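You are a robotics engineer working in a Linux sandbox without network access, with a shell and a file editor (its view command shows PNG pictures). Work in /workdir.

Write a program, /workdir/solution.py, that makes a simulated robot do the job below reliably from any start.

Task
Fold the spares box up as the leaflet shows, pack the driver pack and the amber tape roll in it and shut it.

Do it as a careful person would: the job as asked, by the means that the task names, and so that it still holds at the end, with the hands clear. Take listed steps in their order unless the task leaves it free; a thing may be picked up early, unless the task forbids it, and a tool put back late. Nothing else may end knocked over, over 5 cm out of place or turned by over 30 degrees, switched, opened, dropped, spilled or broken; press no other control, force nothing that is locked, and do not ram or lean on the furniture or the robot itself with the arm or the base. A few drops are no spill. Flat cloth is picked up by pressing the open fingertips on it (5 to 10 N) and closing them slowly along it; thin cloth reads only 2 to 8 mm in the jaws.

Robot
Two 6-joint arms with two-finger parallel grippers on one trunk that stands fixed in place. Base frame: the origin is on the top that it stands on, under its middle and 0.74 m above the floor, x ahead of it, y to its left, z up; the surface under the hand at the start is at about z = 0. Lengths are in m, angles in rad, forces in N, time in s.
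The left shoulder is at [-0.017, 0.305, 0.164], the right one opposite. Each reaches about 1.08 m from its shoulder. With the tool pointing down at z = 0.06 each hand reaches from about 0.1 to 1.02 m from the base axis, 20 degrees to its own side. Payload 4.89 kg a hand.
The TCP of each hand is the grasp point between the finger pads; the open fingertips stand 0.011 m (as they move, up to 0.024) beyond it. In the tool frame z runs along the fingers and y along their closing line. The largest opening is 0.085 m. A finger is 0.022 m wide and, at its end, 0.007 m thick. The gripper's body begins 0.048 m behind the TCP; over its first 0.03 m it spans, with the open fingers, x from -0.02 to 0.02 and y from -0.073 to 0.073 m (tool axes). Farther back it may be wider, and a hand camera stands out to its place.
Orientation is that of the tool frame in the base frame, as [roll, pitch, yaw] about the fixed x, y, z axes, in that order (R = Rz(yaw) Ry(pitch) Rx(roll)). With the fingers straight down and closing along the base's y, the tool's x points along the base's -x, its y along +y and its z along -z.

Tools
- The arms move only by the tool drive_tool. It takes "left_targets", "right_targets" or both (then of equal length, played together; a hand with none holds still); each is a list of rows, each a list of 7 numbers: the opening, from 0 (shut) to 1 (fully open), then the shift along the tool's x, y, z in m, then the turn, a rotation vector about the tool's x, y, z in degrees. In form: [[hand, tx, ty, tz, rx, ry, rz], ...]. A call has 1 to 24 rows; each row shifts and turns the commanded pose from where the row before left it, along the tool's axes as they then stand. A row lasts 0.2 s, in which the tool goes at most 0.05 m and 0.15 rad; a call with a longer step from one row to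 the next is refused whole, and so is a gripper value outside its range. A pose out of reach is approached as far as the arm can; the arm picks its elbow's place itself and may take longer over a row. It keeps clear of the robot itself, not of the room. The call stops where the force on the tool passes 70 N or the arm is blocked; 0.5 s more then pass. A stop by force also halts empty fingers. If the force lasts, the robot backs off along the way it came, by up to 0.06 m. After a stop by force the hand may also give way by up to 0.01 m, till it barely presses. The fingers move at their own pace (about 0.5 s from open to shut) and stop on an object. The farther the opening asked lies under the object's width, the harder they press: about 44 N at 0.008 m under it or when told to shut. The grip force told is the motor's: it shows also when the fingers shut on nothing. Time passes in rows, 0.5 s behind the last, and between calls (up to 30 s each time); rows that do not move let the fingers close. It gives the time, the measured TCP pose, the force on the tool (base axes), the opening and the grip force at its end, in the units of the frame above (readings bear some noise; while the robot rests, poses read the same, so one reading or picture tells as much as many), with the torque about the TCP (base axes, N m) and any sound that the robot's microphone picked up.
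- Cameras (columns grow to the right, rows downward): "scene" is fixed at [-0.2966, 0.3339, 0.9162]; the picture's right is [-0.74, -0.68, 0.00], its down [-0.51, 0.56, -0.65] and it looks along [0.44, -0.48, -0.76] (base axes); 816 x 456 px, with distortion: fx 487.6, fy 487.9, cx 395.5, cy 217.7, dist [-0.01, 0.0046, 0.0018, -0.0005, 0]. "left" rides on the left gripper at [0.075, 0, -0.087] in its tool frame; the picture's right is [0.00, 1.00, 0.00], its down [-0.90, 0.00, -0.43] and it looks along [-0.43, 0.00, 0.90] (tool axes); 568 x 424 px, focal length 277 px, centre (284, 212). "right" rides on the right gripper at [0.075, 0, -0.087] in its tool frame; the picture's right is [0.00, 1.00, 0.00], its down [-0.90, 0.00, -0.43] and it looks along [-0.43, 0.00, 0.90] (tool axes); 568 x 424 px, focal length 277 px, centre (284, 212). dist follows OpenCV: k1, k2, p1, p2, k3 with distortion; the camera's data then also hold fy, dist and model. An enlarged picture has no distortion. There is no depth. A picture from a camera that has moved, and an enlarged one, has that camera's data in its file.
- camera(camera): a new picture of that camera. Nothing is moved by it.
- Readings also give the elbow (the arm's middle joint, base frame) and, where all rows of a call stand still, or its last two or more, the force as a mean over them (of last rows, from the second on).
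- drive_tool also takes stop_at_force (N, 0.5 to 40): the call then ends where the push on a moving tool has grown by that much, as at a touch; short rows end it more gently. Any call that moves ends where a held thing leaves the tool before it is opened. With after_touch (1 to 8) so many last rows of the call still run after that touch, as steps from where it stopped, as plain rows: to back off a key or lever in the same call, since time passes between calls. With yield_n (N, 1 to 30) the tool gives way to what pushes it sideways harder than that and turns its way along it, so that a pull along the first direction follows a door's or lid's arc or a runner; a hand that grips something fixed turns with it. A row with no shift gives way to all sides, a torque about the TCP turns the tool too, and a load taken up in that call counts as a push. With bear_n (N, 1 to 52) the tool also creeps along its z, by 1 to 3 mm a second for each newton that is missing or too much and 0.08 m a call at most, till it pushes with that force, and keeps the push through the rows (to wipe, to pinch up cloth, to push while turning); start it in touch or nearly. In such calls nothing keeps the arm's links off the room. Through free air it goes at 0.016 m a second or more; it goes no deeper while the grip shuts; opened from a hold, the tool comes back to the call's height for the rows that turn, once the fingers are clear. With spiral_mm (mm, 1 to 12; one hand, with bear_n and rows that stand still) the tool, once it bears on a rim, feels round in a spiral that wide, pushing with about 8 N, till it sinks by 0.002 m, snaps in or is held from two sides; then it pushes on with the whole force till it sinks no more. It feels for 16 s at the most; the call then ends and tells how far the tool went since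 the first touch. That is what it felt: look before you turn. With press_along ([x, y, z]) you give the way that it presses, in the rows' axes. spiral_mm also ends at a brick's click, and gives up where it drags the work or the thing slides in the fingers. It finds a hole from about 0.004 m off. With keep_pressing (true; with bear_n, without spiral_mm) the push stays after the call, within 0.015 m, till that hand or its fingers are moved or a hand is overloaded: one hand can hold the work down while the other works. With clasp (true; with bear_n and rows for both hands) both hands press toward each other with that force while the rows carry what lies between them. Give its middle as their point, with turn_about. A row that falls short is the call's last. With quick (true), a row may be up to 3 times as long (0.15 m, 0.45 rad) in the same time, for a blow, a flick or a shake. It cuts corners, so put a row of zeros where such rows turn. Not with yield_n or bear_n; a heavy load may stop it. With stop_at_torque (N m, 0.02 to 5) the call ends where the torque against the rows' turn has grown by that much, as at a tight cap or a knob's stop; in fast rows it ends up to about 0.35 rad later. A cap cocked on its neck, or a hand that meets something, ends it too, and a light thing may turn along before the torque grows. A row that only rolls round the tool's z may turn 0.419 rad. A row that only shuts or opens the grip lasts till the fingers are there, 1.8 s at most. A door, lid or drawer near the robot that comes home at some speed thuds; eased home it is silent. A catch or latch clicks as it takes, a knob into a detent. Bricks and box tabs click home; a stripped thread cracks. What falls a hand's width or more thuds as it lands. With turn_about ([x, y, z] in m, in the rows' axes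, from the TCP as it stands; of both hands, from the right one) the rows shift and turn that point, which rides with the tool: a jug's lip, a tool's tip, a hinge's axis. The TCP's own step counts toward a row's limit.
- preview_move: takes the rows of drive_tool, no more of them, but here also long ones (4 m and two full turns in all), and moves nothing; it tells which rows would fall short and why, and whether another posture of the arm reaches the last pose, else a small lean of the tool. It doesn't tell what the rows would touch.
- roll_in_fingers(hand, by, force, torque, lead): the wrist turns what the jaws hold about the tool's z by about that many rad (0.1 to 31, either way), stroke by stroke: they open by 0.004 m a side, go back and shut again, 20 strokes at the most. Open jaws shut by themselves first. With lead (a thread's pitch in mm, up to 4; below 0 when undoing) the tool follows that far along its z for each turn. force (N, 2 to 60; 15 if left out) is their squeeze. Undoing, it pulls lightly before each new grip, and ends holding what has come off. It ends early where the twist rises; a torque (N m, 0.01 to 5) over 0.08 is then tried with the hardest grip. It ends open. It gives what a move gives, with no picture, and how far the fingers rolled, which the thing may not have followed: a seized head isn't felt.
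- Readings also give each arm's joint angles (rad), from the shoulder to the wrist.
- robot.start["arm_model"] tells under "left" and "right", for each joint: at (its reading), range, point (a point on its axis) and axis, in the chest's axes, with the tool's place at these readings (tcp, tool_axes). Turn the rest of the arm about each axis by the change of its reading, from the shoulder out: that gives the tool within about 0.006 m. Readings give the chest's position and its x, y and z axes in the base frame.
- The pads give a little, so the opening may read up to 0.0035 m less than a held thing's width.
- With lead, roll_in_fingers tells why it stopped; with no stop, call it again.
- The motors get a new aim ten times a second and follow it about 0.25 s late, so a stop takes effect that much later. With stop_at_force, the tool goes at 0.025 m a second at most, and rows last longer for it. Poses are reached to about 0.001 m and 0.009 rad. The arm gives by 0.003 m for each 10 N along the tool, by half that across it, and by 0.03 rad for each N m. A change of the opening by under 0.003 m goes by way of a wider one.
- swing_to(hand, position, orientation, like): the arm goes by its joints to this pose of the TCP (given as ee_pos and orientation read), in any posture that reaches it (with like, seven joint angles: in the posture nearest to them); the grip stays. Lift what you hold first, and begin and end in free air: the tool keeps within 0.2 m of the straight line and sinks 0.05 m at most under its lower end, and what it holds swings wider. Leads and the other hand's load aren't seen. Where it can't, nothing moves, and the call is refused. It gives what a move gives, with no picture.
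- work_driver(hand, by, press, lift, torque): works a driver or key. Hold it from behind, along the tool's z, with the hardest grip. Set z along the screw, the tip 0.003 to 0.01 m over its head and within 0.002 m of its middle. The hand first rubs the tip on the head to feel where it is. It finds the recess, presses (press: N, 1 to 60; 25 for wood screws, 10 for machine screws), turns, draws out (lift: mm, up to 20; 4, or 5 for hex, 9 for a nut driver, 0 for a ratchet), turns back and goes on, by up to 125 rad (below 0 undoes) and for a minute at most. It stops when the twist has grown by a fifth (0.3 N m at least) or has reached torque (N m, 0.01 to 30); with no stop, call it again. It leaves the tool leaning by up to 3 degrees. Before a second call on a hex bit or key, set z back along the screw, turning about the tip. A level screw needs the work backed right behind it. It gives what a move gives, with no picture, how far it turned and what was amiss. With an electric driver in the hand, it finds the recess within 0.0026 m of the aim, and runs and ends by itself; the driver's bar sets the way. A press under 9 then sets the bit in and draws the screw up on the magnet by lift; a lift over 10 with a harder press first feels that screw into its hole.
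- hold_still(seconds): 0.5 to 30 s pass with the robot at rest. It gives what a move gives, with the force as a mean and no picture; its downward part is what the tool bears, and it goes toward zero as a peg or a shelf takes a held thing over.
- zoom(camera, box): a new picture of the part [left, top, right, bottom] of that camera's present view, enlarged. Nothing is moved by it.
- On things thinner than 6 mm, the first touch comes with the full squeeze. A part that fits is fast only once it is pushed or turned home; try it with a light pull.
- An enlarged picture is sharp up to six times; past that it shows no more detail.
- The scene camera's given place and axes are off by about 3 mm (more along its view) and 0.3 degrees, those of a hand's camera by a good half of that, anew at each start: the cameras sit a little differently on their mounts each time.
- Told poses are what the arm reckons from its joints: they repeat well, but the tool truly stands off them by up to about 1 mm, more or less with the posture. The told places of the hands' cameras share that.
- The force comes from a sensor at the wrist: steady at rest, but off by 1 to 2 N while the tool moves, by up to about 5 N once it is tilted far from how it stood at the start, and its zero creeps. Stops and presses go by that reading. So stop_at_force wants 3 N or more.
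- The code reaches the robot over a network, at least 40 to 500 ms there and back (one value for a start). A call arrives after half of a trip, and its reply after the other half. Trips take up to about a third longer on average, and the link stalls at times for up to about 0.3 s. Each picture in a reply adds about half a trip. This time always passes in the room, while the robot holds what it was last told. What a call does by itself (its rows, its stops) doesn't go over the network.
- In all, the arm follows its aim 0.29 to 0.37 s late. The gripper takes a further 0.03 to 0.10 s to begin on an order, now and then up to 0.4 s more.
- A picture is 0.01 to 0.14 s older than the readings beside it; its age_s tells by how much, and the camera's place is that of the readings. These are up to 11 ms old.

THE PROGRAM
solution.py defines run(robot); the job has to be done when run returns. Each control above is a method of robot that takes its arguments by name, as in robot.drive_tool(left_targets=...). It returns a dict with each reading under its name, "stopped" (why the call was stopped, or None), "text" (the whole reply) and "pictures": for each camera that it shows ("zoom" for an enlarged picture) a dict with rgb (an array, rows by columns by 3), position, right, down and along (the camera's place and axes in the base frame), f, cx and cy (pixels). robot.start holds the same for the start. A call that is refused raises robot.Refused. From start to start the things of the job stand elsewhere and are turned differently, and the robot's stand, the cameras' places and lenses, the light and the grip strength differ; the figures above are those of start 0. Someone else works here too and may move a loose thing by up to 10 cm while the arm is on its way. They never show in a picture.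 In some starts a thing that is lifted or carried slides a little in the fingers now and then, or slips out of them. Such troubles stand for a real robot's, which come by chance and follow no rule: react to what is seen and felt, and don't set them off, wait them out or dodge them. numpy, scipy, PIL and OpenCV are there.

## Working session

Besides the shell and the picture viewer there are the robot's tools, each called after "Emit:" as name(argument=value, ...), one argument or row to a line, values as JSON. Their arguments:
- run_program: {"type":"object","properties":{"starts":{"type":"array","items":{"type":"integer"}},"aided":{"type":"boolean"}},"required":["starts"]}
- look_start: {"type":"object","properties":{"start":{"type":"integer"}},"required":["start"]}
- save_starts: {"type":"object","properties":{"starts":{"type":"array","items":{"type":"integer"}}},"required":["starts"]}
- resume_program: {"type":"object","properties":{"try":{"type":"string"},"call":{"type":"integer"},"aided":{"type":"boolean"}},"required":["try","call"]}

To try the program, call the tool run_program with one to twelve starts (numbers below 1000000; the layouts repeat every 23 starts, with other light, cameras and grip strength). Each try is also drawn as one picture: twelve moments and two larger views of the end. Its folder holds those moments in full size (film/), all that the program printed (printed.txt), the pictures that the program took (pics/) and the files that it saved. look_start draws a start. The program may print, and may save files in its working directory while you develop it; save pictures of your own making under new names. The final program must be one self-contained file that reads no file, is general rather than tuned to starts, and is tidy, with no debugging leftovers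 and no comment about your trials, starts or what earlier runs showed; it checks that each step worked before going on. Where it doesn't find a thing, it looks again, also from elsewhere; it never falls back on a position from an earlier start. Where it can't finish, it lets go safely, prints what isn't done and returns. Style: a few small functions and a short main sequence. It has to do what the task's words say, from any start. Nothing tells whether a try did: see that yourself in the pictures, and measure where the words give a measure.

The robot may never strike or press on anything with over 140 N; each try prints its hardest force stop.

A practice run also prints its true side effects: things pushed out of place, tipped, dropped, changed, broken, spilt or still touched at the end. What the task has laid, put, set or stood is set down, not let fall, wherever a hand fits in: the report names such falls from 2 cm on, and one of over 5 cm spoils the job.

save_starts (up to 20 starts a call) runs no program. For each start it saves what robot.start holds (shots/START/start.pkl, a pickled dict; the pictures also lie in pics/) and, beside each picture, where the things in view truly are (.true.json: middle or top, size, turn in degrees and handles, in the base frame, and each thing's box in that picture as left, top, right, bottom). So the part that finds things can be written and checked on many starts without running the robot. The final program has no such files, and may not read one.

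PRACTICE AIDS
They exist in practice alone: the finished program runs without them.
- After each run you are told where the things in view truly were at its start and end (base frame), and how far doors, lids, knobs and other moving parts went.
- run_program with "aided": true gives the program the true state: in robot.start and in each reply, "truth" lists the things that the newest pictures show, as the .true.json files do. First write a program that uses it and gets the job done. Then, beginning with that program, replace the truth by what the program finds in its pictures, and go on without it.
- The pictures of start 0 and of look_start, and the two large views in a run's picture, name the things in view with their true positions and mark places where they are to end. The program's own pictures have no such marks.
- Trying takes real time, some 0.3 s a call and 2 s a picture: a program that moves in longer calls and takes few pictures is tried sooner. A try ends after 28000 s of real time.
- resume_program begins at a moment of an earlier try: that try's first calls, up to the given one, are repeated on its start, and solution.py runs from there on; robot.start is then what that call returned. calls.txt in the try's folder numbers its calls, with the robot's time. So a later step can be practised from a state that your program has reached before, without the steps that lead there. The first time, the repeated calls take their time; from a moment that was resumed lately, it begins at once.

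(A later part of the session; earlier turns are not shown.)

```bash
cd /workdir && ls && wc -l src/*.py && cat src/a_geom.py src/b_box.py
```

```text
__pycache__
dev
old
pics
runs
shots
solution.py
src
start0
tmp
  154 src/a_geom.py
   88 src/b_box.py
  260 src/c_motion.py
  264 src/d_vision.py
  227 src/e_strokes.py
  240 src/f_plan.py
  327 src/g_job.py
 1560 total
"""Fold the spares box, pack the driver pack and the amber tape roll in it, and shut it."""
import collections
import contextlib
import itertools

import cv2
import numpy as np
from scipy import ndimage
from scipy.spatial.distance import cdist
from scipy.spatial.transform import Rotation

HANDS = ("left", "right")
X, Y, Z = np.eye(3)


class Failed(Exception):
    """A step could not be done."""


# ---------------------------------------------------------------- geometry

def turn(axis, degrees):
    return cv2.Rodrigues(np.radians(degrees) * np.asarray(axis, float))[0]


def heading(degrees):
    return np.array([np.cos(np.radians(degrees)), np.sin(np.radians(degrees)), 0.0])


def down(yaw, lean=0.0, toward=0.0):
    """Tool axes: fingers down, camera on the side `yaw`, wrist leaning by `lean` to `toward`."""
    return turn(heading(toward + 90), lean) @ turn(Z, yaw) @ np.diag([1.0, -1.0, -1.0])


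def place(pose, points):
    """Base-frame places of points given in the frame pose = (x, y, yaw) on the table."""
    return np.asarray(points, float) @ turn(Z, pose[2]).T + [pose[0], pose[1], 0.0]


def local(pose, points):
    return (np.asarray(points, float) - [pose[0], pose[1], 0.0]) @ turn(Z, pose[2])


def lattice(xs, ys, z=0.0):
    return np.array(list(itertools.product(xs, ys, [z])))


def wrap(degrees):
    return (degrees + 180.0) % 360.0 - 180.0


def other(hand):
    return HANDS[hand == "left"]


# ---------------------------------------------------------------- the arms

ARM_FOOT = np.array([0.06, -0.42, 0.164])       # right arm; the left one is its mirror image
UPPER, FORE, SIDESTEP, WRIST, TOOL = 0.425, 0.392, 0.134, 0.1, 0.242
JOINT_LOW = np.array([-2.93, -1.62, 0.25, -1.11, 0.25, -3.0])
JOINT_HIGH = np.array([2.93, 1.92, 2.75, 4.72, 2.89, 3.0])
MIRROR = {"left": np.array([1.0, -1.0, 1.0]), "right": np.ones(3)}
FULL_OPEN, FINGER_WIDE, FINGER_THICK = 0.085, 0.022, 0.007


def tip_depth(gap):
    """How far the fingertips stand beyond the TCP at this opening."""
    return np.interp(gap, [0, 0.013, 0.026, 0.038, 0.051, 0.064, 0.075, 0.085],
                     [0.0233, 0.0237, 0.0233, 0.0222, 0.0203, 0.0174, 0.0141, 0.0104])


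def joints_for(hand, p, R):
    """Elbow-up joint angles for (arrays of) tool poses; NaN where there are none."""
    m = MIRROR[hand]
    tx, tz = R[..., 0] * m, R[..., 2] * m
    w = p * m - TOOL * tz - ARM_FOOT
    with np.errstate(invalid="ignore"):
        pan = np.arctan2(w[..., 1], w[..., 0]) - np.arcsin(SIDESTEP / np.hypot(w[..., 0], w[..., 1]))
        out = np.stack([np.cos(pan), np.sin(pan), 0 * pan], -1)
        side = np.cross(Z, out)
        link = np.cross(tz, side)
        link /= np.linalg.norm(link, axis=-1, keepdims=True)
        w = w - WRIST * link
        far, high = (w * out).sum(-1), w[..., 2]
        elbow = np.arccos((far ** 2 + high ** 2 - UPPER ** 2 - FORE ** 2) / (2 * UPPER * FORE))
        lift = np.arctan2(far, high) - np.arctan2(FORE * np.sin(elbow), UPPER + FORE * np.cos(elbow))
        pitch = lift + elbow + np.arctan2(link[..., 2], (link * out).sum(-1))
        roll = np.arctan2((np.cross(tx, link) * tz).sum(-1), -(tx * link).sum(-1))
        q = np.stack([pan, lift, elbow, pitch, np.arccos((tz * side).sum(-1)), roll], -1)
        return np.where(((q > JOINT_LOW) & (q < JOINT_HIGH)).all(-1, keepdims=True), q, np.nan)


def skeleton(hand, q):
    """Shoulder, elbow, wrist, sideways axis, wrist link, TCP and tool axes at joint angles q."""
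    pan, lift, elbow, pitch, bend, roll = (q[..., i, None] for i in range(6))
    out = np.cos(pan) * X + np.sin(pan) * Y
    side = np.cross(Z, out)
    knee = ARM_FOOT + UPPER * (np.sin(lift) * out + np.cos(lift) * Z)
    wrist = knee + FORE * (np.sin(lift + elbow) * out + np.cos(lift + elbow) * Z)
    link = np.cos(pitch - lift - elbow) * out + np.sin(pitch - lift - elbow) * Z
    tz = np.cos(bend) * side + np.sin(bend) * np.cross(side, link)
    tx = -np.cos(roll) * link - np.sin(roll) * np.cross(tz, link)
    tcp = wrist + SIDESTEP * side + WRIST * link + TOOL * tz
    m = MIRROR[hand]
    axes = np.stack([tx * m, np.cross(tz * m, tx * m), tz * m], -1)
    return (ARM_FOOT + 0 * knee) * m, knee * m, wrist * m, side * m, link * m, tcp * m, axes


def chain(a, b, radius, count):
    """Spheres (x, y, z, radius) from a to b."""
    share = np.linspace(0, 1, count)[:, None]
    centres = np.asarray(a)[..., None, :] * (1 - share) + np.asarray(b)[..., None, :] * share
    return np.concatenate([centres, np.full_like(centres[..., :1], radius)], -1)


def gripper_spheres(gap):
    """The gripper with its camera, in the tool frame."""
    half, tip = gap / 2, tip_depth(gap)
    spheres = [[0, 0, -0.072, 0.028], [0.083, 0, -0.099, 0.023], [0.055, 0, -0.115, 0.012],
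               [-0.038, 0, -0.1, 0.027]]
    for s in (-1, 1):
        spheres += [[0, s * (half + 0.004), tip - 0.01, 0.012], [0, s * (half + 0.006), tip - 0.028, 0.012],
                    [0, s * (half + 0.018), tip - 0.052, 0.018], [0, s * (0.034 + half * 0.6), tip - 0.072, 0.02],
                    [0, s * (0.046 + half * 0.25), tip - 0.092, 0.021]]
    return np.array(spheres)


def arm_spheres(hand, q, gap):
    foot, knee, wrist, side, link, tcp, axes = skeleton(hand, q)
    hub, tz, grip = wrist + SIDESTEP * side, axes[..., 2], gripper_spheres(gap)
    centres = tcp[..., None, :] + grip[:, :3] @ np.swapaxes(axes, -1, -2)
    return np.concatenate([
        chain(foot - 0.13 * Z, foot + 0.01 * Z, 0.074, 3),
        chain(foot + 0.08 * side, foot + 0.15 * side, 0.071, 2),
        chain(foot + 0.138 * side, knee + 0.138 * side, 0.055, 10)[..., 1:-1, :],
        chain(knee + 0.15 * side, knee + 0.015 * side, 0.066, 3),
        chain(knee + 0.007 * side, wrist + 0.007 * side, 0.045, 10)[..., 1:-1, :],
        chain(wrist - 0.01 * side, hub, 0.045, 4),
        chain(hub - 0.02 * link, hub + 0.06 * link, 0.045, 3),
        chain(tcp - 0.26 * tz, tcp - 0.12 * tz, 0.043, 6),
        np.concatenate([centres, np.broadcast_to(grip[:, 3:], centres[..., :1].shape)], -1)], -2)


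def laden_spheres(hand, q, gap):
    """The arm with a thing in its jaws."""
    tcp, axes = skeleton(hand, q)[5:]
    return np.concatenate([arm_spheres(hand, q, gap), chain(tcp - 0.03 * axes[..., 0], tcp + 0.03 * axes[..., 0], 0.027, 3)], -2)


TRUNK_LINKS, SHOULDER_LINKS, HAND_LINKS = slice(0, 13), slice(3, 8), slice(26, None)
MAST = np.concatenate([chain([-0.01, 0, 0.025], [-0.01, 0, 0.03], 0.048, 1),
                       chain([0.028, 0, 0.072], [-0.06, 0, 0.072], 0.034, 4),
                       chain([-0.02, 0, 0.1], [-0.14, 0, 0.8], 0.024, 26)])
FEET = np.concatenate([MAST] + [chain(ARM_FOOT * m - 0.15 * Z, ARM_FOOT * m, 0.078, 5) for m in MIRROR.values()])


# ---------------------------------------------------------------- the blank
# Its frame: origin under the middle of the floor panel, y toward the lid. Outlines are in mm.

CARD = 0.003


def both_halves(half):
    return half + [(-x, y) for x, y in reversed(half)]


def cut_blank():
    """name -> (parent, a point of the crease, the way from it into the panel, outline)."""
    panels = {
        "floor": (None, (0, 0), Y, both_halves([(86.3, -81.7), (86.3, 81.7)])),
        "front": ("floor", (0, -81.7), -Y, both_halves([(87.8, -132.6), (87.8, -81.7)])),
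        "rim": ("front", (0, -132.6), -Y, both_halves([(84, -139.4), (84, -132.6)])),
        "inner": ("rim", (0, -139.4), -Y, both_halves([(81, -188.3), (84, -139.4)])),
        "back": ("floor", (0, 81.7), Y, both_halves([(86.3, 81.7), (86.3, 132.6)])),
        "lid": ("back", (0, 132.6), Y, both_halves([(82.2, 132.6), (82.2, 285.6)])),
        "flap": ("lid", (0, 285.6), Y, both_halves([(76.5, 285.6), (64.7, 327.6)]))}
    for s, mark in ((-1, "-"), (1, "+")):
        wing = [(82.2, 138.2), (91, 140), (100, 146), (110, 157), (118, 171), (124, 186), (124, 262), (82.2, 278.5)]
        side = [(86.3, -78.8), (137.2, -78.8), (137.2, 78.8), (86.3, 78.8)]
        ear = [(89.3, 78.8), (135.3, 78.8), (135.3, 117), (125, 137), (89.3, 137)]
        panels["wing" + mark] = ("lid", (s * 82.2, 222), s * X, [(s * x, y) for x, y in wing])
        panels["side" + mark] = ("floor", (s * 86.3, 0), s * X, [(s * x, y) for x, y in side])
        for e, end in ((-1, "front ear"), (1, "back ear")):
            panels[end + mark] = ("side" + mark, (s * 112, e * 78.3), e * Y, [(s * x, e * y) for x, y in ear])
    lay = lambda mm: np.c_[np.reshape(mm, (-1, 2)) / 1000, np.full(np.size(mm) // 2, CARD / 2)]
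    return {name: (parent, lay(crease)[0], way, lay(outline)) for name, (parent, crease, way, outline) in panels.items()}


PANELS = cut_blank()
LOCKED = {"side-": 89.5, "side+": 89.5, "front ear-": 90, "front ear+": 90, "front": 89.5, "rim": 90, "inner": 89}
SHUT = {"back": 88, "lid": 92, "flap": 78}


def panel_frame(name, folds):
    """Turn and shift that take a panel from the flat blank to where the folds (degrees) put it."""
    parent, crease, way, _ = PANELS[name]
    if parent is None:
        return np.eye(3), np.zeros(3)
    R, t = panel_frame(parent, folds)
    if not folds.get(name):
        return R, t
    bend = turn(np.cross(way, Z), folds[name])
    return R @ bend, t + R @ (crease - bend @ crease)


def folded(name, folds, points=None):
    R, t = panel_frame(name, folds)
    return (PANELS[name][3] if points is None else points) @ R.T + t


def panel_points(name, spacing):
    outline = PANELS[name][3]
    low, high = outline.min(0), outline.max(0)
    return lattice(*(np.linspace(low[i], high[i], 2 + int((high[i] - low[i]) / spacing)) for i in (0, 1)), CARD / 2)


def box_spheres(pose, folds, spacing=0.018, over=0.012):
    """The card that stands higher than `over`, as small spheres."""
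    points = np.concatenate([folded(name, folds, panel_points(name, spacing)) for name in PANELS])
    points = place(pose, points[points[:, 2] > over])
    return np.c_[points, np.full(len(points), 0.002)]


PACK, ROLL = "driver pack", "amber tape roll"
SIZES = {PACK: (0.072, 0.046, 0.018), ROLL: (0.054, 0.054, 0.016)}
BERTHS = {PACK: (0.031, 0.008, 0), ROLL: (-0.04, 0.0, 0)}      # where they go in the box


def berth(box, name):
    return np.array([*place(box, BERTHS[name])[:2], box[2]])


def lies_inside(box, name, pose):
    """Whether a thing lies in the box, clear of where the lid's wings and flap come down."""
    half = abs(turn(Z, (pose[2] - box[2]) * (name == PACK))) @ SIZES[name] / 2
    return (abs(local(box, [*pose[:2], 0]) - 0.007 * Y) + half < [0.08, 0.072, 1]).all()


def thing_spheres(name, pose):
    """The room over a loose thing that fingers which come down beside it must keep out of."""
    points = place(pose, lattice(*(np.linspace(-1, 1, 4) * (size / 2 - 0.01) for size in SIZES[name][:2]), 0.03))
    return np.c_[points, np.full(len(points), 0.01)]
```

```bash
cd /workdir && cat src/c_motion.py
```

```text
# ---------------------------------------------------------------- clearance

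LEAFLET_HALF, LEAFLET_TOP = 0.21, np.array([0.147, 0.265])     # from the middle of its lower edge
LEAFLET_DEEP, CLUTTER_TOP, FARTHEST_AHEAD = 0.195, 0.13, 0.73
SHELF_LOW, BRACKET_LOW = 0.78, 0.61     # of the shelf on the wall
BODY_MARGIN = 0.011                     # that the robot wants round its own trunk, on top of any other
CELL = 0.005
MAP = np.stack(np.meshgrid(np.arange(-0.4, 0.8, CELL), np.arange(-0.9, 0.9, CELL), 0.0, indexing="ij"), -1)[:, :, 0]


def gaps(spheres, obstacles):
    """Least distance to the obstacles for each set (last but one axis) of spheres."""
    if not len(obstacles) or not spheres.size:
        return np.full(spheres.shape[:-2], 1.0)
    flat = spheres.reshape(-1, 4)
    apart = (cdist(flat[:, :3], obstacles[:, :3]) - obstacles[:, 3]).min(1) - flat[:, 3]
    return apart.reshape(spheres.shape[:-1]).min(-1)


def leaflet_gaps(spheres, leaflet):
    if leaflet is None:
        return np.full(spheres.shape[:-2], 1.0)
    x, y, z = np.moveaxis(local(leaflet, spheres[..., :3]), -1, 0)
    up = np.clip((y * LEAFLET_TOP[0] + z * LEAFLET_TOP[1]) / (LEAFLET_TOP @ LEAFLET_TOP), 0, 1)
    face = np.hypot(y - up * LEAFLET_TOP[0], z - up * LEAFLET_TOP[1])
    prop = np.hypot(np.maximum(y - LEAFLET_DEEP, 0), np.maximum(z - LEAFLET_TOP[1], 0))
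    across = np.where(y * LEAFLET_TOP[1] > np.minimum(z, LEAFLET_TOP[1]) * LEAFLET_TOP[0], prop, face)
    outside = np.hypot(across, np.maximum(abs(x) - LEAFLET_HALF, 0))
    inside = np.minimum.reduce([face, LEAFLET_DEEP - y, LEAFLET_HALF - abs(x)])
    return (np.where(outside > 0, outside, -inside) - spheres[..., 3]).min(-1)


def on_map(chart, points):
    """The chart's values under the points."""
    cell = np.clip(np.rint((points[..., :2] - MAP[0, 0, :2]) / CELL).astype(int), 0, np.array(chart.shape) - 1)
    return chart[cell[..., 0], cell[..., 1]]


class Room:
    """What stands round the job. Till it has been seen, the arms keep to the robot's own width."""

    def __init__(self):
        self.leaflet, self.walls = None, (-0.54, 0.54)
        self.to_edge = self.to_clutter = np.ones(MAP.shape[:2])
        self.bare_around = np.zeros(MAP.shape[:2])

    def gaps(self, spheres):
        x, y, z, radius = np.moveaxis(spheres, -1, 0)
        beside = on_map(self.to_clutter, spheres)
        clutter = np.where(z > CLUTTER_TOP, np.hypot(np.maximum(beside, 0), z - CLUTTER_TOP), beside)
        walls = np.minimum.reduce([y - self.walls[0], self.walls[1] - y, FARTHEST_AHEAD - x]) + 0.01
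        shelf = np.minimum(SHELF_LOW - z, (FARTHEST_AHEAD - x + BRACKET_LOW - z) / np.sqrt(2) + 0.01)
        return np.minimum((np.minimum.reduce([clutter, walls, shelf]) - radius).min(-1), leaflet_gaps(spheres, self.leaflet))

    def arm_gaps(self, spheres):
        """Clearance of an arm from the room, the table, the mast and its own trunk."""
        hand, trunk = spheres[..., HAND_LINKS, None, :], spheres[..., None, TRUNK_LINKS, :]
        own = (np.linalg.norm(hand[..., :3] - trunk[..., :3], axis=-1) - hand[..., 3] - trunk[..., 3]).min((-1, -2))
        moving = spheres[..., 5:, :]
        table = (moving[..., :-10, 2] - moving[..., :-10, 3]).min(-1)
        return np.minimum.reduce([own - BODY_MARGIN, table, gaps(moving, MAST), self.gaps(moving)])


def hand_spheres(poses):
    """Spheres of the gripper alone at each of these poses."""
    grips = [gripper_spheres(gap) for _, _, gap in poses]
    return np.array([np.c_[p + grip[:, :3] @ R.T, grip[:, 3]] for (p, R, _), grip in zip(poses, grips)])


def shifted(pose, by, gap=None):
    return pose[0] + by, pose[1], pose[2] if gap is None else gap


# ---------------------------------------------------------------- motion

ASIDE = {hand: (np.array([0.38, -0.3, 0.42]) * MIRROR[hand], down(180), 0.0) for hand in HANDS}


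class Rig:
    """The robot, its commanded poses (position, axes, opening) and what is known to be around it."""

    def __init__(self, robot):
        self.robot, self.reading = robot, robot.start
        self.aim = {hand: (*self.measured(hand), min(self.opening(hand), FULL_OPEN)) for hand in HANDS}
        self.box, self.offsets = None, {hand: np.zeros(3) for hand in HANDS}
        self.room, self.folds, self.clicks, self.items, self.packed = Room(), {}, 0, {}, set()
        self.random = np.random.default_rng(0)

    def measured(self, hand):
        turned = Rotation.from_euler("xyz", self.reading[hand + "_orientation"])
        return np.array(self.reading[hand + "_ee_pos"]), turned.as_matrix()

    def opening(self, hand):
        return self.reading[hand + "_opening"]

    def force(self, hand):
        return np.array(self.reading[hand + "_contact_force"])

    def joints(self, hand):
        return np.delete(self.reading[hand + "_joint angles"], 2)

    def spheres(self, hand):
        return arm_spheres(hand, self.joints(hand), self.aim[hand][2])

    def drive(self, hand, path, step=0.045, swing=0.14, wary=False):
        """Takes the hand through the poses, at most `step` metres and `swing` rad a row; if wary, only while it touches nothing."""
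        todo, jolts = fine_steps([self.aim[hand]] + list(path), step, swing), 0
        for _ in range(len(todo) + 5):
            rows, last = rows_through(self.aim[hand], todo[:24])
            self.reading = self.robot.drive_tool(**{hand + "_targets": rows}, **({"stop_at_force": 8} if wary else {}))
            stop, mate_aim = self.reading["stopped"] or "", self.aim[other(hand)]
            self.clicks += self.reading["text"].count("click")
            if not stop and "out of reach" not in self.reading["text"]:
                self.aim[hand], todo = last, todo[24:]
                if not todo:
                    return
                continue
            for each in HANDS if stop else [hand]:
                self.aim[each] = (*self.measured(each), self.aim[each][2])
            # Slow work on the card goes on after a jolt. Card that bends between the fingers is
            # reported as lost, so the callers check their grip themselves.
            jolts += "force" in stop
            if wary or not ("left the tool" in stop or "force" in stop and step < 0.02 and jolts < 3):
                break
            if np.linalg.norm(self.aim[other(hand)][0] - mate_aim[0]) > 0.003:
                self.drive(other(hand), [mate_aim], 0.002)
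            reached = np.argmin([np.linalg.norm(p - self.aim[hand][0]) for p, _, _ in todo[:24]])
            todo = fine_steps([self.aim[hand]] + todo[reached:], step / (1 + jolts), swing)
        raise Failed(f"the {hand} arm was held up ({stop or 'out of reach'})")

    def wait(self, seconds):
        self.reading = self.robot.hold_still(seconds=seconds)

    def places(self):
        return {**self.items, **{name: berth(self.box, name) for name in self.packed}}

    def obstacles(self, but=None):
        things = [thing_spheres(name, pose) for name, pose in self.places().items() if name != but]
        return np.concatenate([np.zeros((0, 4)), *things] + ([box_spheres(self.box, self.folds)] if self.box is not None else []))

    def route(self, hand, goal, load):
        """The joint angles at the corners of a clear way to the goal, or None."""
        start, end = joints_for(hand, *self.aim[hand][:2]), joints_for(hand, *goal[:2])
        start = self.joints(hand) if np.isnan(start).any() else start
        if np.isnan(end).any():
            return None
        things, mate = self.obstacles(but=load), self.spheres(other(hand))

        def clearance(q):
            spheres = laden_spheres(hand, q, SIZES[load][1]) if load else arm_spheres(hand, q, goal[2])
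            low = spheres[..., -10:, 2].min(-1) - 0.02
            return np.minimum.reduce([self.room.arm_gaps(spheres), gaps(spheres, mate),
                                      gaps(spheres[..., 20:, :], things), low])

        def passable(*corners):
            q = through(corners)
            need = np.minimum.reduce([np.full(len(q), 0.025)] + [
                gap - 0.003 + 0.03 * abs(q - edge).max(1) for gap, edge in zip(at_ends, (start, end))])
            return (clearance(q[::5]) >= need[::5]).all() and (clearance(q) >= need).all()

        if gaps(arm_spheres(hand, end, goal[2]), mate) < 0.008:
            return None
        at_ends = clearance(np.array([start, end]))
        for z in (0.11 if load else 0.0, 0.13, 0.18, 0.25, 0.33):
            raised = [joints_for(hand, np.maximum(p, [-9, -9, z]), R) for p, R, _ in (self.aim[hand], goal)]
            corners = [start, *(q for q in raised if not np.isnan(q).any()), end]
            if passable(*corners):
                return corners
        return detour(start, end, passable, self.random)

    def travel(self, hand, goal, load=None):
        """Goes to the goal through free air; tells whether there was a way."""
        if np.linalg.norm(self.aim[hand][0] - goal[0]) + 0.1 * np.linalg.norm(angle_between(self.aim[hand], goal)) < 3e-4:
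            return True
        if not (corners := self.route(hand, goal, load)):
            return False
        tcp, axes = skeleton(hand, through(corners))[5:]
        self.drive(hand, thinned([self.aim[hand]] + [(p, R, goal[2]) for p, R in zip(tcp, axes)]))
        if np.linalg.norm(self.measured(hand)[0] - goal[0]) > 0.0025:
            self.aim[hand] = (*self.measured(hand), goal[2])
            self.drive(hand, [goal])
        return True

    def gather(self, goals):
        """Takes the hands to these poses one after the other; a hand without one, or in the way, steps aside."""
        goals = {**ASIDE, **goals}
        ends = {hand: arm_spheres(hand, joints_for(hand, p, R), gap) for hand, (p, R, gap) in goals.items()}
        for blocker in (None, *HANDS):
            if blocker:
                self.travel(blocker, shifted(ASIDE[blocker], 0, self.aim[blocker][2]))
            free, first = max((gaps(ends[hand], self.spheres(other(hand))), hand) for hand in HANDS)
            if free > 0.03 and all([self.travel(hand, goals[hand]) for hand in (first, other(first), first)][1:]):
                return
        raise Failed("the arms have no clear way")


def through(corners):
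    return np.concatenate([np.linspace(a, b, 2 + int(abs(b - a).max() / 0.05))[1:] for a, b in zip(corners, corners[1:])])


def shortened(way, passable):
    """The way without the corners that can be cut."""
    if len(way) < 3:
        return list(way)
    farthest = next((i for i in range(len(way) - 1, 1, -1) if passable(way[0], way[i])), 1)
    return [way[0]] + shortened(way[farthest:], passable)


def detour(start, end, passable, random):
    """Grows trees of ways from both postures, with the fingers about down, till they meet; None if they don't."""
    trees = [[[start]], [[end]]]
    nearest = lambda tree, q: min(tree, key=lambda way: abs(way[-1] - q) @ [1, 1, 1, 0.3, 0.3, 0.2])
    for count in range(500):
        wish = start + random.uniform(-0.1, 1.1, 6) * (end - start) + random.normal(size=6) * [0.2, 0.35, 0.35, 0, 0.1, 0.3]
        wish[1] = max(wish[1] - 0.2, -0.8)
        wish[3] = wish[1] + wish[2]
        way = nearest(trees[count % 2], wish)
        new = np.clip(way[-1] + (wish - way[-1]) * min(0.3 / abs(wish - way[-1]).max(), 1), JOINT_LOW, JOINT_HIGH)
        if passable(way[-1], new):
            trees[count % 2].append(way + [new])
            there, back = (nearest(tree, new) for tree in trees)
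            if passable(there[-1], back[-1]):
                return shortened(there + back[::-1], passable)
    return None


def angle_between(a, b):
    return Rotation.from_matrix(a[1].T @ b[1]).as_rotvec()


def rows_through(pose, path):
    """Rows for drive_tool, rounded so that no error adds up, and the pose at which they end."""
    rows = []
    for goal in path:
        shift = np.round(pose[1].T @ (goal[0] - pose[0]), 4)
        spin = np.round(np.degrees(angle_between(pose, goal)), 1)
        rows.append([float(value) for value in (np.clip(goal[2] / FULL_OPEN, 0, 1), *shift, *spin)])
        pose = pose[0] + pose[1] @ shift, pose[1] @ turn(spin, 1), goal[2]
    return rows, pose


def fine_steps(path, step, swing):
    steps = []
    for a, b in zip(path, path[1:]):
        spin = angle_between(a, b)
        count = int(np.ceil(max(np.linalg.norm(b[0] - a[0]) / step, np.linalg.norm(spin) / swing, 1)))
        for share in np.arange(1, count + 1) / count:
            steps.append((a[0] + share * (b[0] - a[0]), a[1] @ Rotation.from_rotvec(share * spin).as_matrix(), b[2]))
    return steps


def thinned(path):
    """Leaves out the poses that one row can skip."""
    kept = [path[0]]
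    for pose, following in zip(path[1:], path[2:]):
        if np.linalg.norm(following[0] - kept[-1][0]) > 0.045 or np.linalg.norm(angle_between(kept[-1], following)) > 0.14:
            kept.append(pose)
    return kept[1:] + [path[-1]]
```

```bash
cd /workdir && cat src/d_vision.py
```

```text
# ---------------------------------------------------------------- pictures

CAMERA_PLACE = np.array([0.075, 0, -0.087])
CAMERA_AXES = np.array([[0, 1, 0], [-0.903, 0, -0.43], [-0.43, 0, 0.903]])


def behind_fingers(u, v, gap):
    """Whether a hand's own fingers may cover the ray with these slopes to the right and down."""
    return v > np.where(abs(u) < 4 * gap - 0.06, 0.4, 0.05 + 0.7 * np.maximum(abs(u) - 0.1 - 5 * gap, 0))


def screened(eye, points, spheres):
    """Which points the spheres hide from the eye."""
    rays, centres = points - eye, spheres[:, :3] - eye
    length = np.linalg.norm(rays, axis=-1, keepdims=True)
    ahead = rays / length @ centres.T
    nearest = np.clip(ahead, 0, length)
    return ((centres ** 2).sum(1) - 2 * nearest * ahead + nearest ** 2 < spheres[:, 3] ** 2).any(-1)


def sort_colours(rgb):
    """Layers that tell for each pixel, from -1 to 1, whether it is card, pack, roll or grey; and how light it is."""
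    red, green, blue = np.moveaxis(np.log(cv2.GaussianBlur(rgb.astype(np.float32), (0, 0), 0.7) + 4), -1, 0)
    redness, yellowness = red - green, green - blue
    pale = (abs(redness - 0.03) < 0.11) & (abs(yellowness - 0.06) < 0.14) & (green > 4.4) & (rgb.max(2) < 250)
    redness -= np.median(np.r_[redness[pale], 0.04])
    yellowness -= np.median(np.r_[yellowness[pale], 0.1])
    layers = {"card": np.minimum(redness + yellowness - 0.22, 3 * redness - 0.15) / 0.1,
              PACK: np.minimum.reduce([-redness - 0.18, 0.12 - 0.1 * redness - abs(yellowness + 0.05), green - 3.2]) / 0.08,
              ROLL: (redness - 0.2) / 0.18,
              "grey": (0.12 - abs(redness) - abs(yellowness)) / 0.04,
              "cut edge": cv2.GaussianBlur(cv2.morphologyEx(green, cv2.MORPH_BLACKHAT, np.ones((9, 9))), (0, 0), 1)}
    layers[PACK] = cv2.morphologyEx(layers[PACK], cv2.MORPH_CLOSE, np.ones((7, 7)))
    return {**{name: np.clip(layer, -1, 1) for name, layer in layers.items()}, "light": green}


class View:
    """A hand camera's picture. Its layers are 0 wherever the robot may be in the way."""

    def __init__(self, picture, offset, robot_spheres, gap):
        self.axes = np.array([picture[axis] for axis in ("right", "down", "along")])
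        self.position, self.offset = np.array(picture["position"]), offset
        self.focal, self.centre = picture["f"], np.array([picture["cx"], picture["cy"]]) - 0.5
        self.layers = sort_colours(picture["rgb"])
        rows, columns = np.indices(picture["rgb"].shape[:2])
        slopes = np.dstack([(np.dstack([columns, rows]) - self.centre) / self.focal, np.ones_like(rows)])
        self.rays = slopes @ self.axes
        covered = screened(self.position, self.position + self.rays[2::4, 2::4], robot_spheres + [0, 0, 0, 0.008])
        self.hide(behind_fingers(slopes[..., 0], slopes[..., 1], gap) | (cv2.resize(np.uint8(covered), rows.shape[::-1]) > 0))
        self.hide(ndimage.binary_dilation(self.layers[PACK] > 0.5, iterations=3), ["card"])
        self.layers["other card"] = self.layers["card"].copy()

    def hide(self, where, names=None):
        for name in names or self.layers:
            self.layers[name][where] = 0
        self.fine = np.int8(100 * cv2.resize(self.layers["card"], None, fx=2, fy=2))

    def hide_leaflet(self, leaflet):
        if leaflet is not None:
            corners = [[x, *yz] for x in (-0.215, 0.215) for yz in ((0, 0), LEAFLET_TOP, (LEAFLET_DEEP, 0))]
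            points = place(leaflet, np.concatenate([np.linspace(a, b, 30) for a, b in itertools.combinations(corners, 2)]))
            ahead = points[(points - self.position) @ self.axes[2] > 0.03]
            self.hide(self.silhouette([ahead] if len(ahead) else [])[::2, ::2] > 0)

    def project(self, points):
        seen = (points - self.position) @ self.axes.T - self.offset
        return self.centre + self.focal * seen[..., :2] / np.maximum(seen[..., 2:], 0.01)

    def sample(self, name, points):
        pixels = np.float32(self.project(points))
        return cv2.remap(self.layers[name], pixels.reshape(len(pixels), -1, 2), None, cv2.INTER_NEAREST).reshape(pixels.shape[:-1])

    def silhouette(self, solids):
        """Convex solids drawn at twice the picture's size."""
        mask = np.zeros(2 * np.array(self.rays.shape[:2]), np.uint8)
        for corners in solids:
            cv2.fillConvexPoly(mask, cv2.convexHull(np.int32(32 * self.project(corners) + 8)), 1, shift=4)
        return mask

    def match(self, solids):
        """How many pixels of card the solids cover, less the others."""
        return cv2.sumElems(self.fine * self.silhouette(solids).view(np.int8))[0] / 400

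    def rim(self, solids):
        """The card layer's known values along the solids' outline, positive where they agree with it."""
        inside = self.silhouette(solids)[::2, ::2]
        band = lambda width: cv2.morphologyEx(inside, cv2.MORPH_GRADIENT, np.ones((width, width))) > 0
        values = (self.layers["card"] * (2.0 * inside - 1))[band(11) & ~band(5)]
        return values[values != 0]


def snap(rig, hands=HANDS):
    """Views from these hands' cameras, once the arms have settled."""
    rig.wait(0.5)
    views = [View(rig.robot.camera(camera=hand)["pictures"][hand], rig.offsets[hand],
                  np.r_[FEET, rig.spheres(hand)[:23], rig.spheres(other(hand))], rig.opening(hand)) for hand in hands]
    for view in views:
        view.hide_leaflet(rig.room.leaflet)
    return views


# ---------------------------------------------------------------- finding things

def climb(score, best, moves, sizes):
    """Takes the moves, forward or back and in ever smaller sizes, as long as the score rises."""
    value = score(best)
    for size in sizes:
        before = None
        while before != value:
            before = value
            for move in np.r_[moves, -np.asarray(moves)] * size:
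                while (trial := score(best + move)) > value:
                    best, value = best + move, trial
    return best, value


def seen_at(views, layer, points):
    """A layer's mean at each point over the views that show it; 0 where none does."""
    seen = np.array([view.sample(layer, points) for view in views])
    return seen.sum(0) / np.maximum((seen != 0).sum(0), 1)


def search(views, layer, points, weights, yaws):
    """For each sixth of the yaws, the place on the table at which the weighted points meet most of a layer."""
    levels, cells = np.round(points[:, 2], 2), MAP[::2, ::2]
    charts = {z: np.pad(np.float32(seen_at(views, layer, MAP + z * Z)), 90) for z in set(levels)}
    found = []
    for yaw in yaws:
        shifts = 90 + np.rint(place((0, 0, yaw), points) / CELL).astype(int)
        total = sum(float(weight) * charts[z][i:i + MAP.shape[0]:2, j:j + MAP.shape[1]:2]
                    for (i, j, _), z, weight in zip(shifts, levels, weights))
        found.append((total.max(), *cells.reshape(-1, 3)[total.argmax(), :2], yaw))
    return [np.array(max(found[i:i + len(found) // 6])[1:]) for i in range(0, len(found), len(found) // 6)]


def balanced(depth):
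    """Weights for the contrast between the points inside a shape (depth over 0) and those outside."""
    inside, outside = np.clip(depth, 0, 1), np.clip(-depth, 0, 1)
    return inside / inside.sum() - outside / outside.sum()


def patterns():
    """thing -> (layer, points, weights, yaws to try, contrast that it must reach)."""
    drawings = [(x, up, 0) for x in (-0.15, -0.05, 0.05, 0.15) for up in (0.142, 0.227)] + [(-0.1, 0.05, 0), (0.1, 0.05, 0)]
    sheet = lattice(np.linspace(-0.2, 0.2, 25), np.linspace(0.005, 0.29, 20))
    drawn = 0.042 - cdist(sheet * [1, 1.7, 0], np.multiply(drawings, [1, 1.7, 0])).min(1)
    pack = lattice(np.linspace(-0.052, 0.052, 27), np.linspace(-0.04, 0.04, 21), 0.009)
    ring = np.array([radius * heading(a) + 0.013 * Z for radius in np.arange(0.008, 0.039, 0.002) for a in range(0, 360, 15)])
    return {"leaflet": ("other card", sheet @ turn(X, -61), balanced(drawn / 0.01), range(0, 360, 4), 0.5),
            PACK: (PACK, pack, balanced((np.divide(SIZES[PACK], 2) - abs(pack))[:, :2].min(1) / 0.012), range(0, 180, 15), 0.7),
            ROLL: (ROLL, ring, balanced(1 - abs(np.hypot(*ring.T[:2]) - 0.0215) / 0.006), range(0, 30, 5), 0.5)}


PATTERNS = patterns()
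PLACE_MOVES = np.diag([0.001, 0.001, 0.4])


def find(views, thing, near=None):
    """Where the leaflet, the pack or the roll is, anywhere or near a place; None if it isn't seen."""
    layer, points, weights, yaws, enough = PATTERNS[thing]

    def contrast(pose):
        seen = seen_at(views, layer, place(pose, points))
        return weights @ np.where(seen == 0, np.mean(np.r_[seen[seen != 0], 0]), seen)

    guesses = search(views, layer, points, weights, yaws) if near is None else [near]
    pose, value = max((climb(contrast, guess, PLACE_MOVES * [1, 1, 2], (8, 4, 2, 1)) for guess in guesses), key=lambda fit: fit[1])
    return pose if value > enough else None


def find_blank(views, folds):
    """Where the box lies, if it has this shape."""
    grid = lattice(np.arange(-0.17, 0.18, 0.02), np.arange(-0.23, 0.37, 0.02))
    apart = cdist(grid[:, :2], box_spheres((0, 0, 0), folds, 0.008, 0)[:, :2]).min(1)
    guesses = search(views, "card", grid[apart < 0.04], np.where(apart < 0.007, 1.0, -1.0)[apart < 0.04], range(0, 360, 4))
    return max((fit_box(views, guess, folds)[1] for guess in guesses), key=lambda box: agreement(views, box, folds))


CREASES = list(PANELS)[1:]
SLABS = {name: np.r_[panel[3] - CARD / 2 * Z, panel[3] + CARD / 2 * Z] for name, panel in PANELS.items()}
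EAR_TOPS = {name: np.linspace(*PANELS[name][3][1:3], 14)[3:] for name in PANELS if "ear" in name}


def box_solids(box, folds):
    return [place(box, folded(name, folds, slab)) for name, slab in SLABS.items()]


def box_score(views, box, folds):
    solids = box_solids(box, folds)
    score = sum(view.match(solids) for view in views)
    if min(folds.get("side-", 0), folds.get("side+", 0)) > 60 > folds.get("back", 0):
        tops = place(box, np.concatenate([folded(name, folds, top) for name, top in EAR_TOPS.items()]))
        score += 40 * sum(view.sample("cut edge", tops).sum() for view in views)
    return score


def fit_box(views, box, folds, free=(), sizes=(8, 4, 2, 1, 0.5)):
    """Improves the box's place and the angles of the free creases: (score, place, folds)."""
    start = np.r_[box, [folds.get(name, 0) for name in free]]
    unit = dict(zip(free, 1.5 * np.eye(len(start))[3:]))
    shift = lambda length, yaw: np.r_[length * heading(box[2] + yaw), np.zeros(len(free))]
    moves = [np.r_[move, np.zeros(len(free))] for move in PLACE_MOVES] + list(unit.values())
    # Pairs of changes that leave much of the outline where it is.
    moves += [unit[name] - unit[PANELS[name][0]] for name in free if PANELS[name][0] in free and PANELS[name][1][0] == 0]
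    moves += [unit[name] + shift(0.004, 90) for name in free if name in ("back", "lid")] + [moves[2] + shift(0.0008, 0)]
    split = lambda state: (state[:3], {**folds, **dict(zip(free, state[3:]))})
    most = [80 if name == "flap" else 102 for name in free]

    def score(state):
        impossible = state[3:] - np.clip(state[3:], -4, most)
        return box_score(views, *split(state)) - 1.5 * abs(state - start)[3:].sum() - 500 * abs(impossible).sum()

    state, value = climb(score, start, np.array(moves), sizes)
    return value, *split(state)


def measure_box(views, box, shapes):
    """The box's place and folds, given about where it is and the shapes it may have, the likeliest first."""
    angles = {name: [shape.get(name, 0) for shape in shapes] for name in CREASES}
    fits = []
    for folds in shapes:
        fixed = list(LOCKED) if folds.get("inner") == LOCKED["inner"] else []
        fixed += ["back", "wing-", "wing+", "flap"] if folds.get("lid", 0) > 75 else []
        unsure = [name for name in CREASES if np.ptp(angles[name]) > 1 and name not in fixed]
        # Ears and the inner wall stand inside the outline; they are measured only where they are in doubt.
        free = [name for name in CREASES if "ear" not in name and name not in fixed
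                and (name in unsure or angles[name][0] > 3 and name not in ("rim", "inner"))]
        _, at, _ = fit_box(views, box, folds, sizes=(16, 8, 4, 2, 1))
        for name in unsure:
            folds = max(({**folds, name: a} for a in (folds.get(name, 0), *np.arange(min(angles[name]), max(angles[name]) + 4, 8))),
                        key=lambda trial: box_score(views, at, trial) - 1.5 * abs(trial[name] - folds.get(name, 0)))
        fits.append(fit_box(views, at, folds, free, (4, 2, 1, 0.5)))
    return max(fits, key=lambda fit: fit[0] + 60 * (fit is fits[0]))[1:]


def agreement(views, box, folds):
    """The share of the box's outline that the pictures bear out."""
    values = np.concatenate([view.rim(box_solids(box, folds)) for view in views])
    return (values > 0).sum() / (len(values) + 20)


def calibrate(rig, views):
    """Finds how far each camera sits off its told place, from views of the flat blank from all sides."""
    def score(state):
        rig.offsets["left"][:], rig.offsets["right"][:] = state[3:6], state[6:]
        return box_score(views, state[:3], {}) - 2e7 * (state[3:] ** 2).sum()

    state, _ = climb(score, np.r_[rig.box, np.zeros(6)], np.diag([0.001, 0.001, 0.4] + [0.001] * 6), (1, 0.5, 0.25))
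    score(state)
    rig.box = state[:3]


def table_end(views, way, nearest):
    """How far along a base axis the table reaches before something darker and grey begins, or None."""
    out, along = np.arange(nearest, 1.1, CELL), np.arange(-0.9, 0.9, CELL)
    points = out[:, None, None] * way + along[:, None] * np.cross(Z, way)
    votes = 0
    for view in views:
        light = np.where(view.sample("grey", points) > 0, view.sample("light", points), np.nan)
        votes = votes + (((light[:-12] - light[3:-9] > 0.12) & (light[12:] > 0)).sum(1) > 30)
    found = np.flatnonzero(votes >= 2)
    return out[found[0] + 2] if len(found) else None
```

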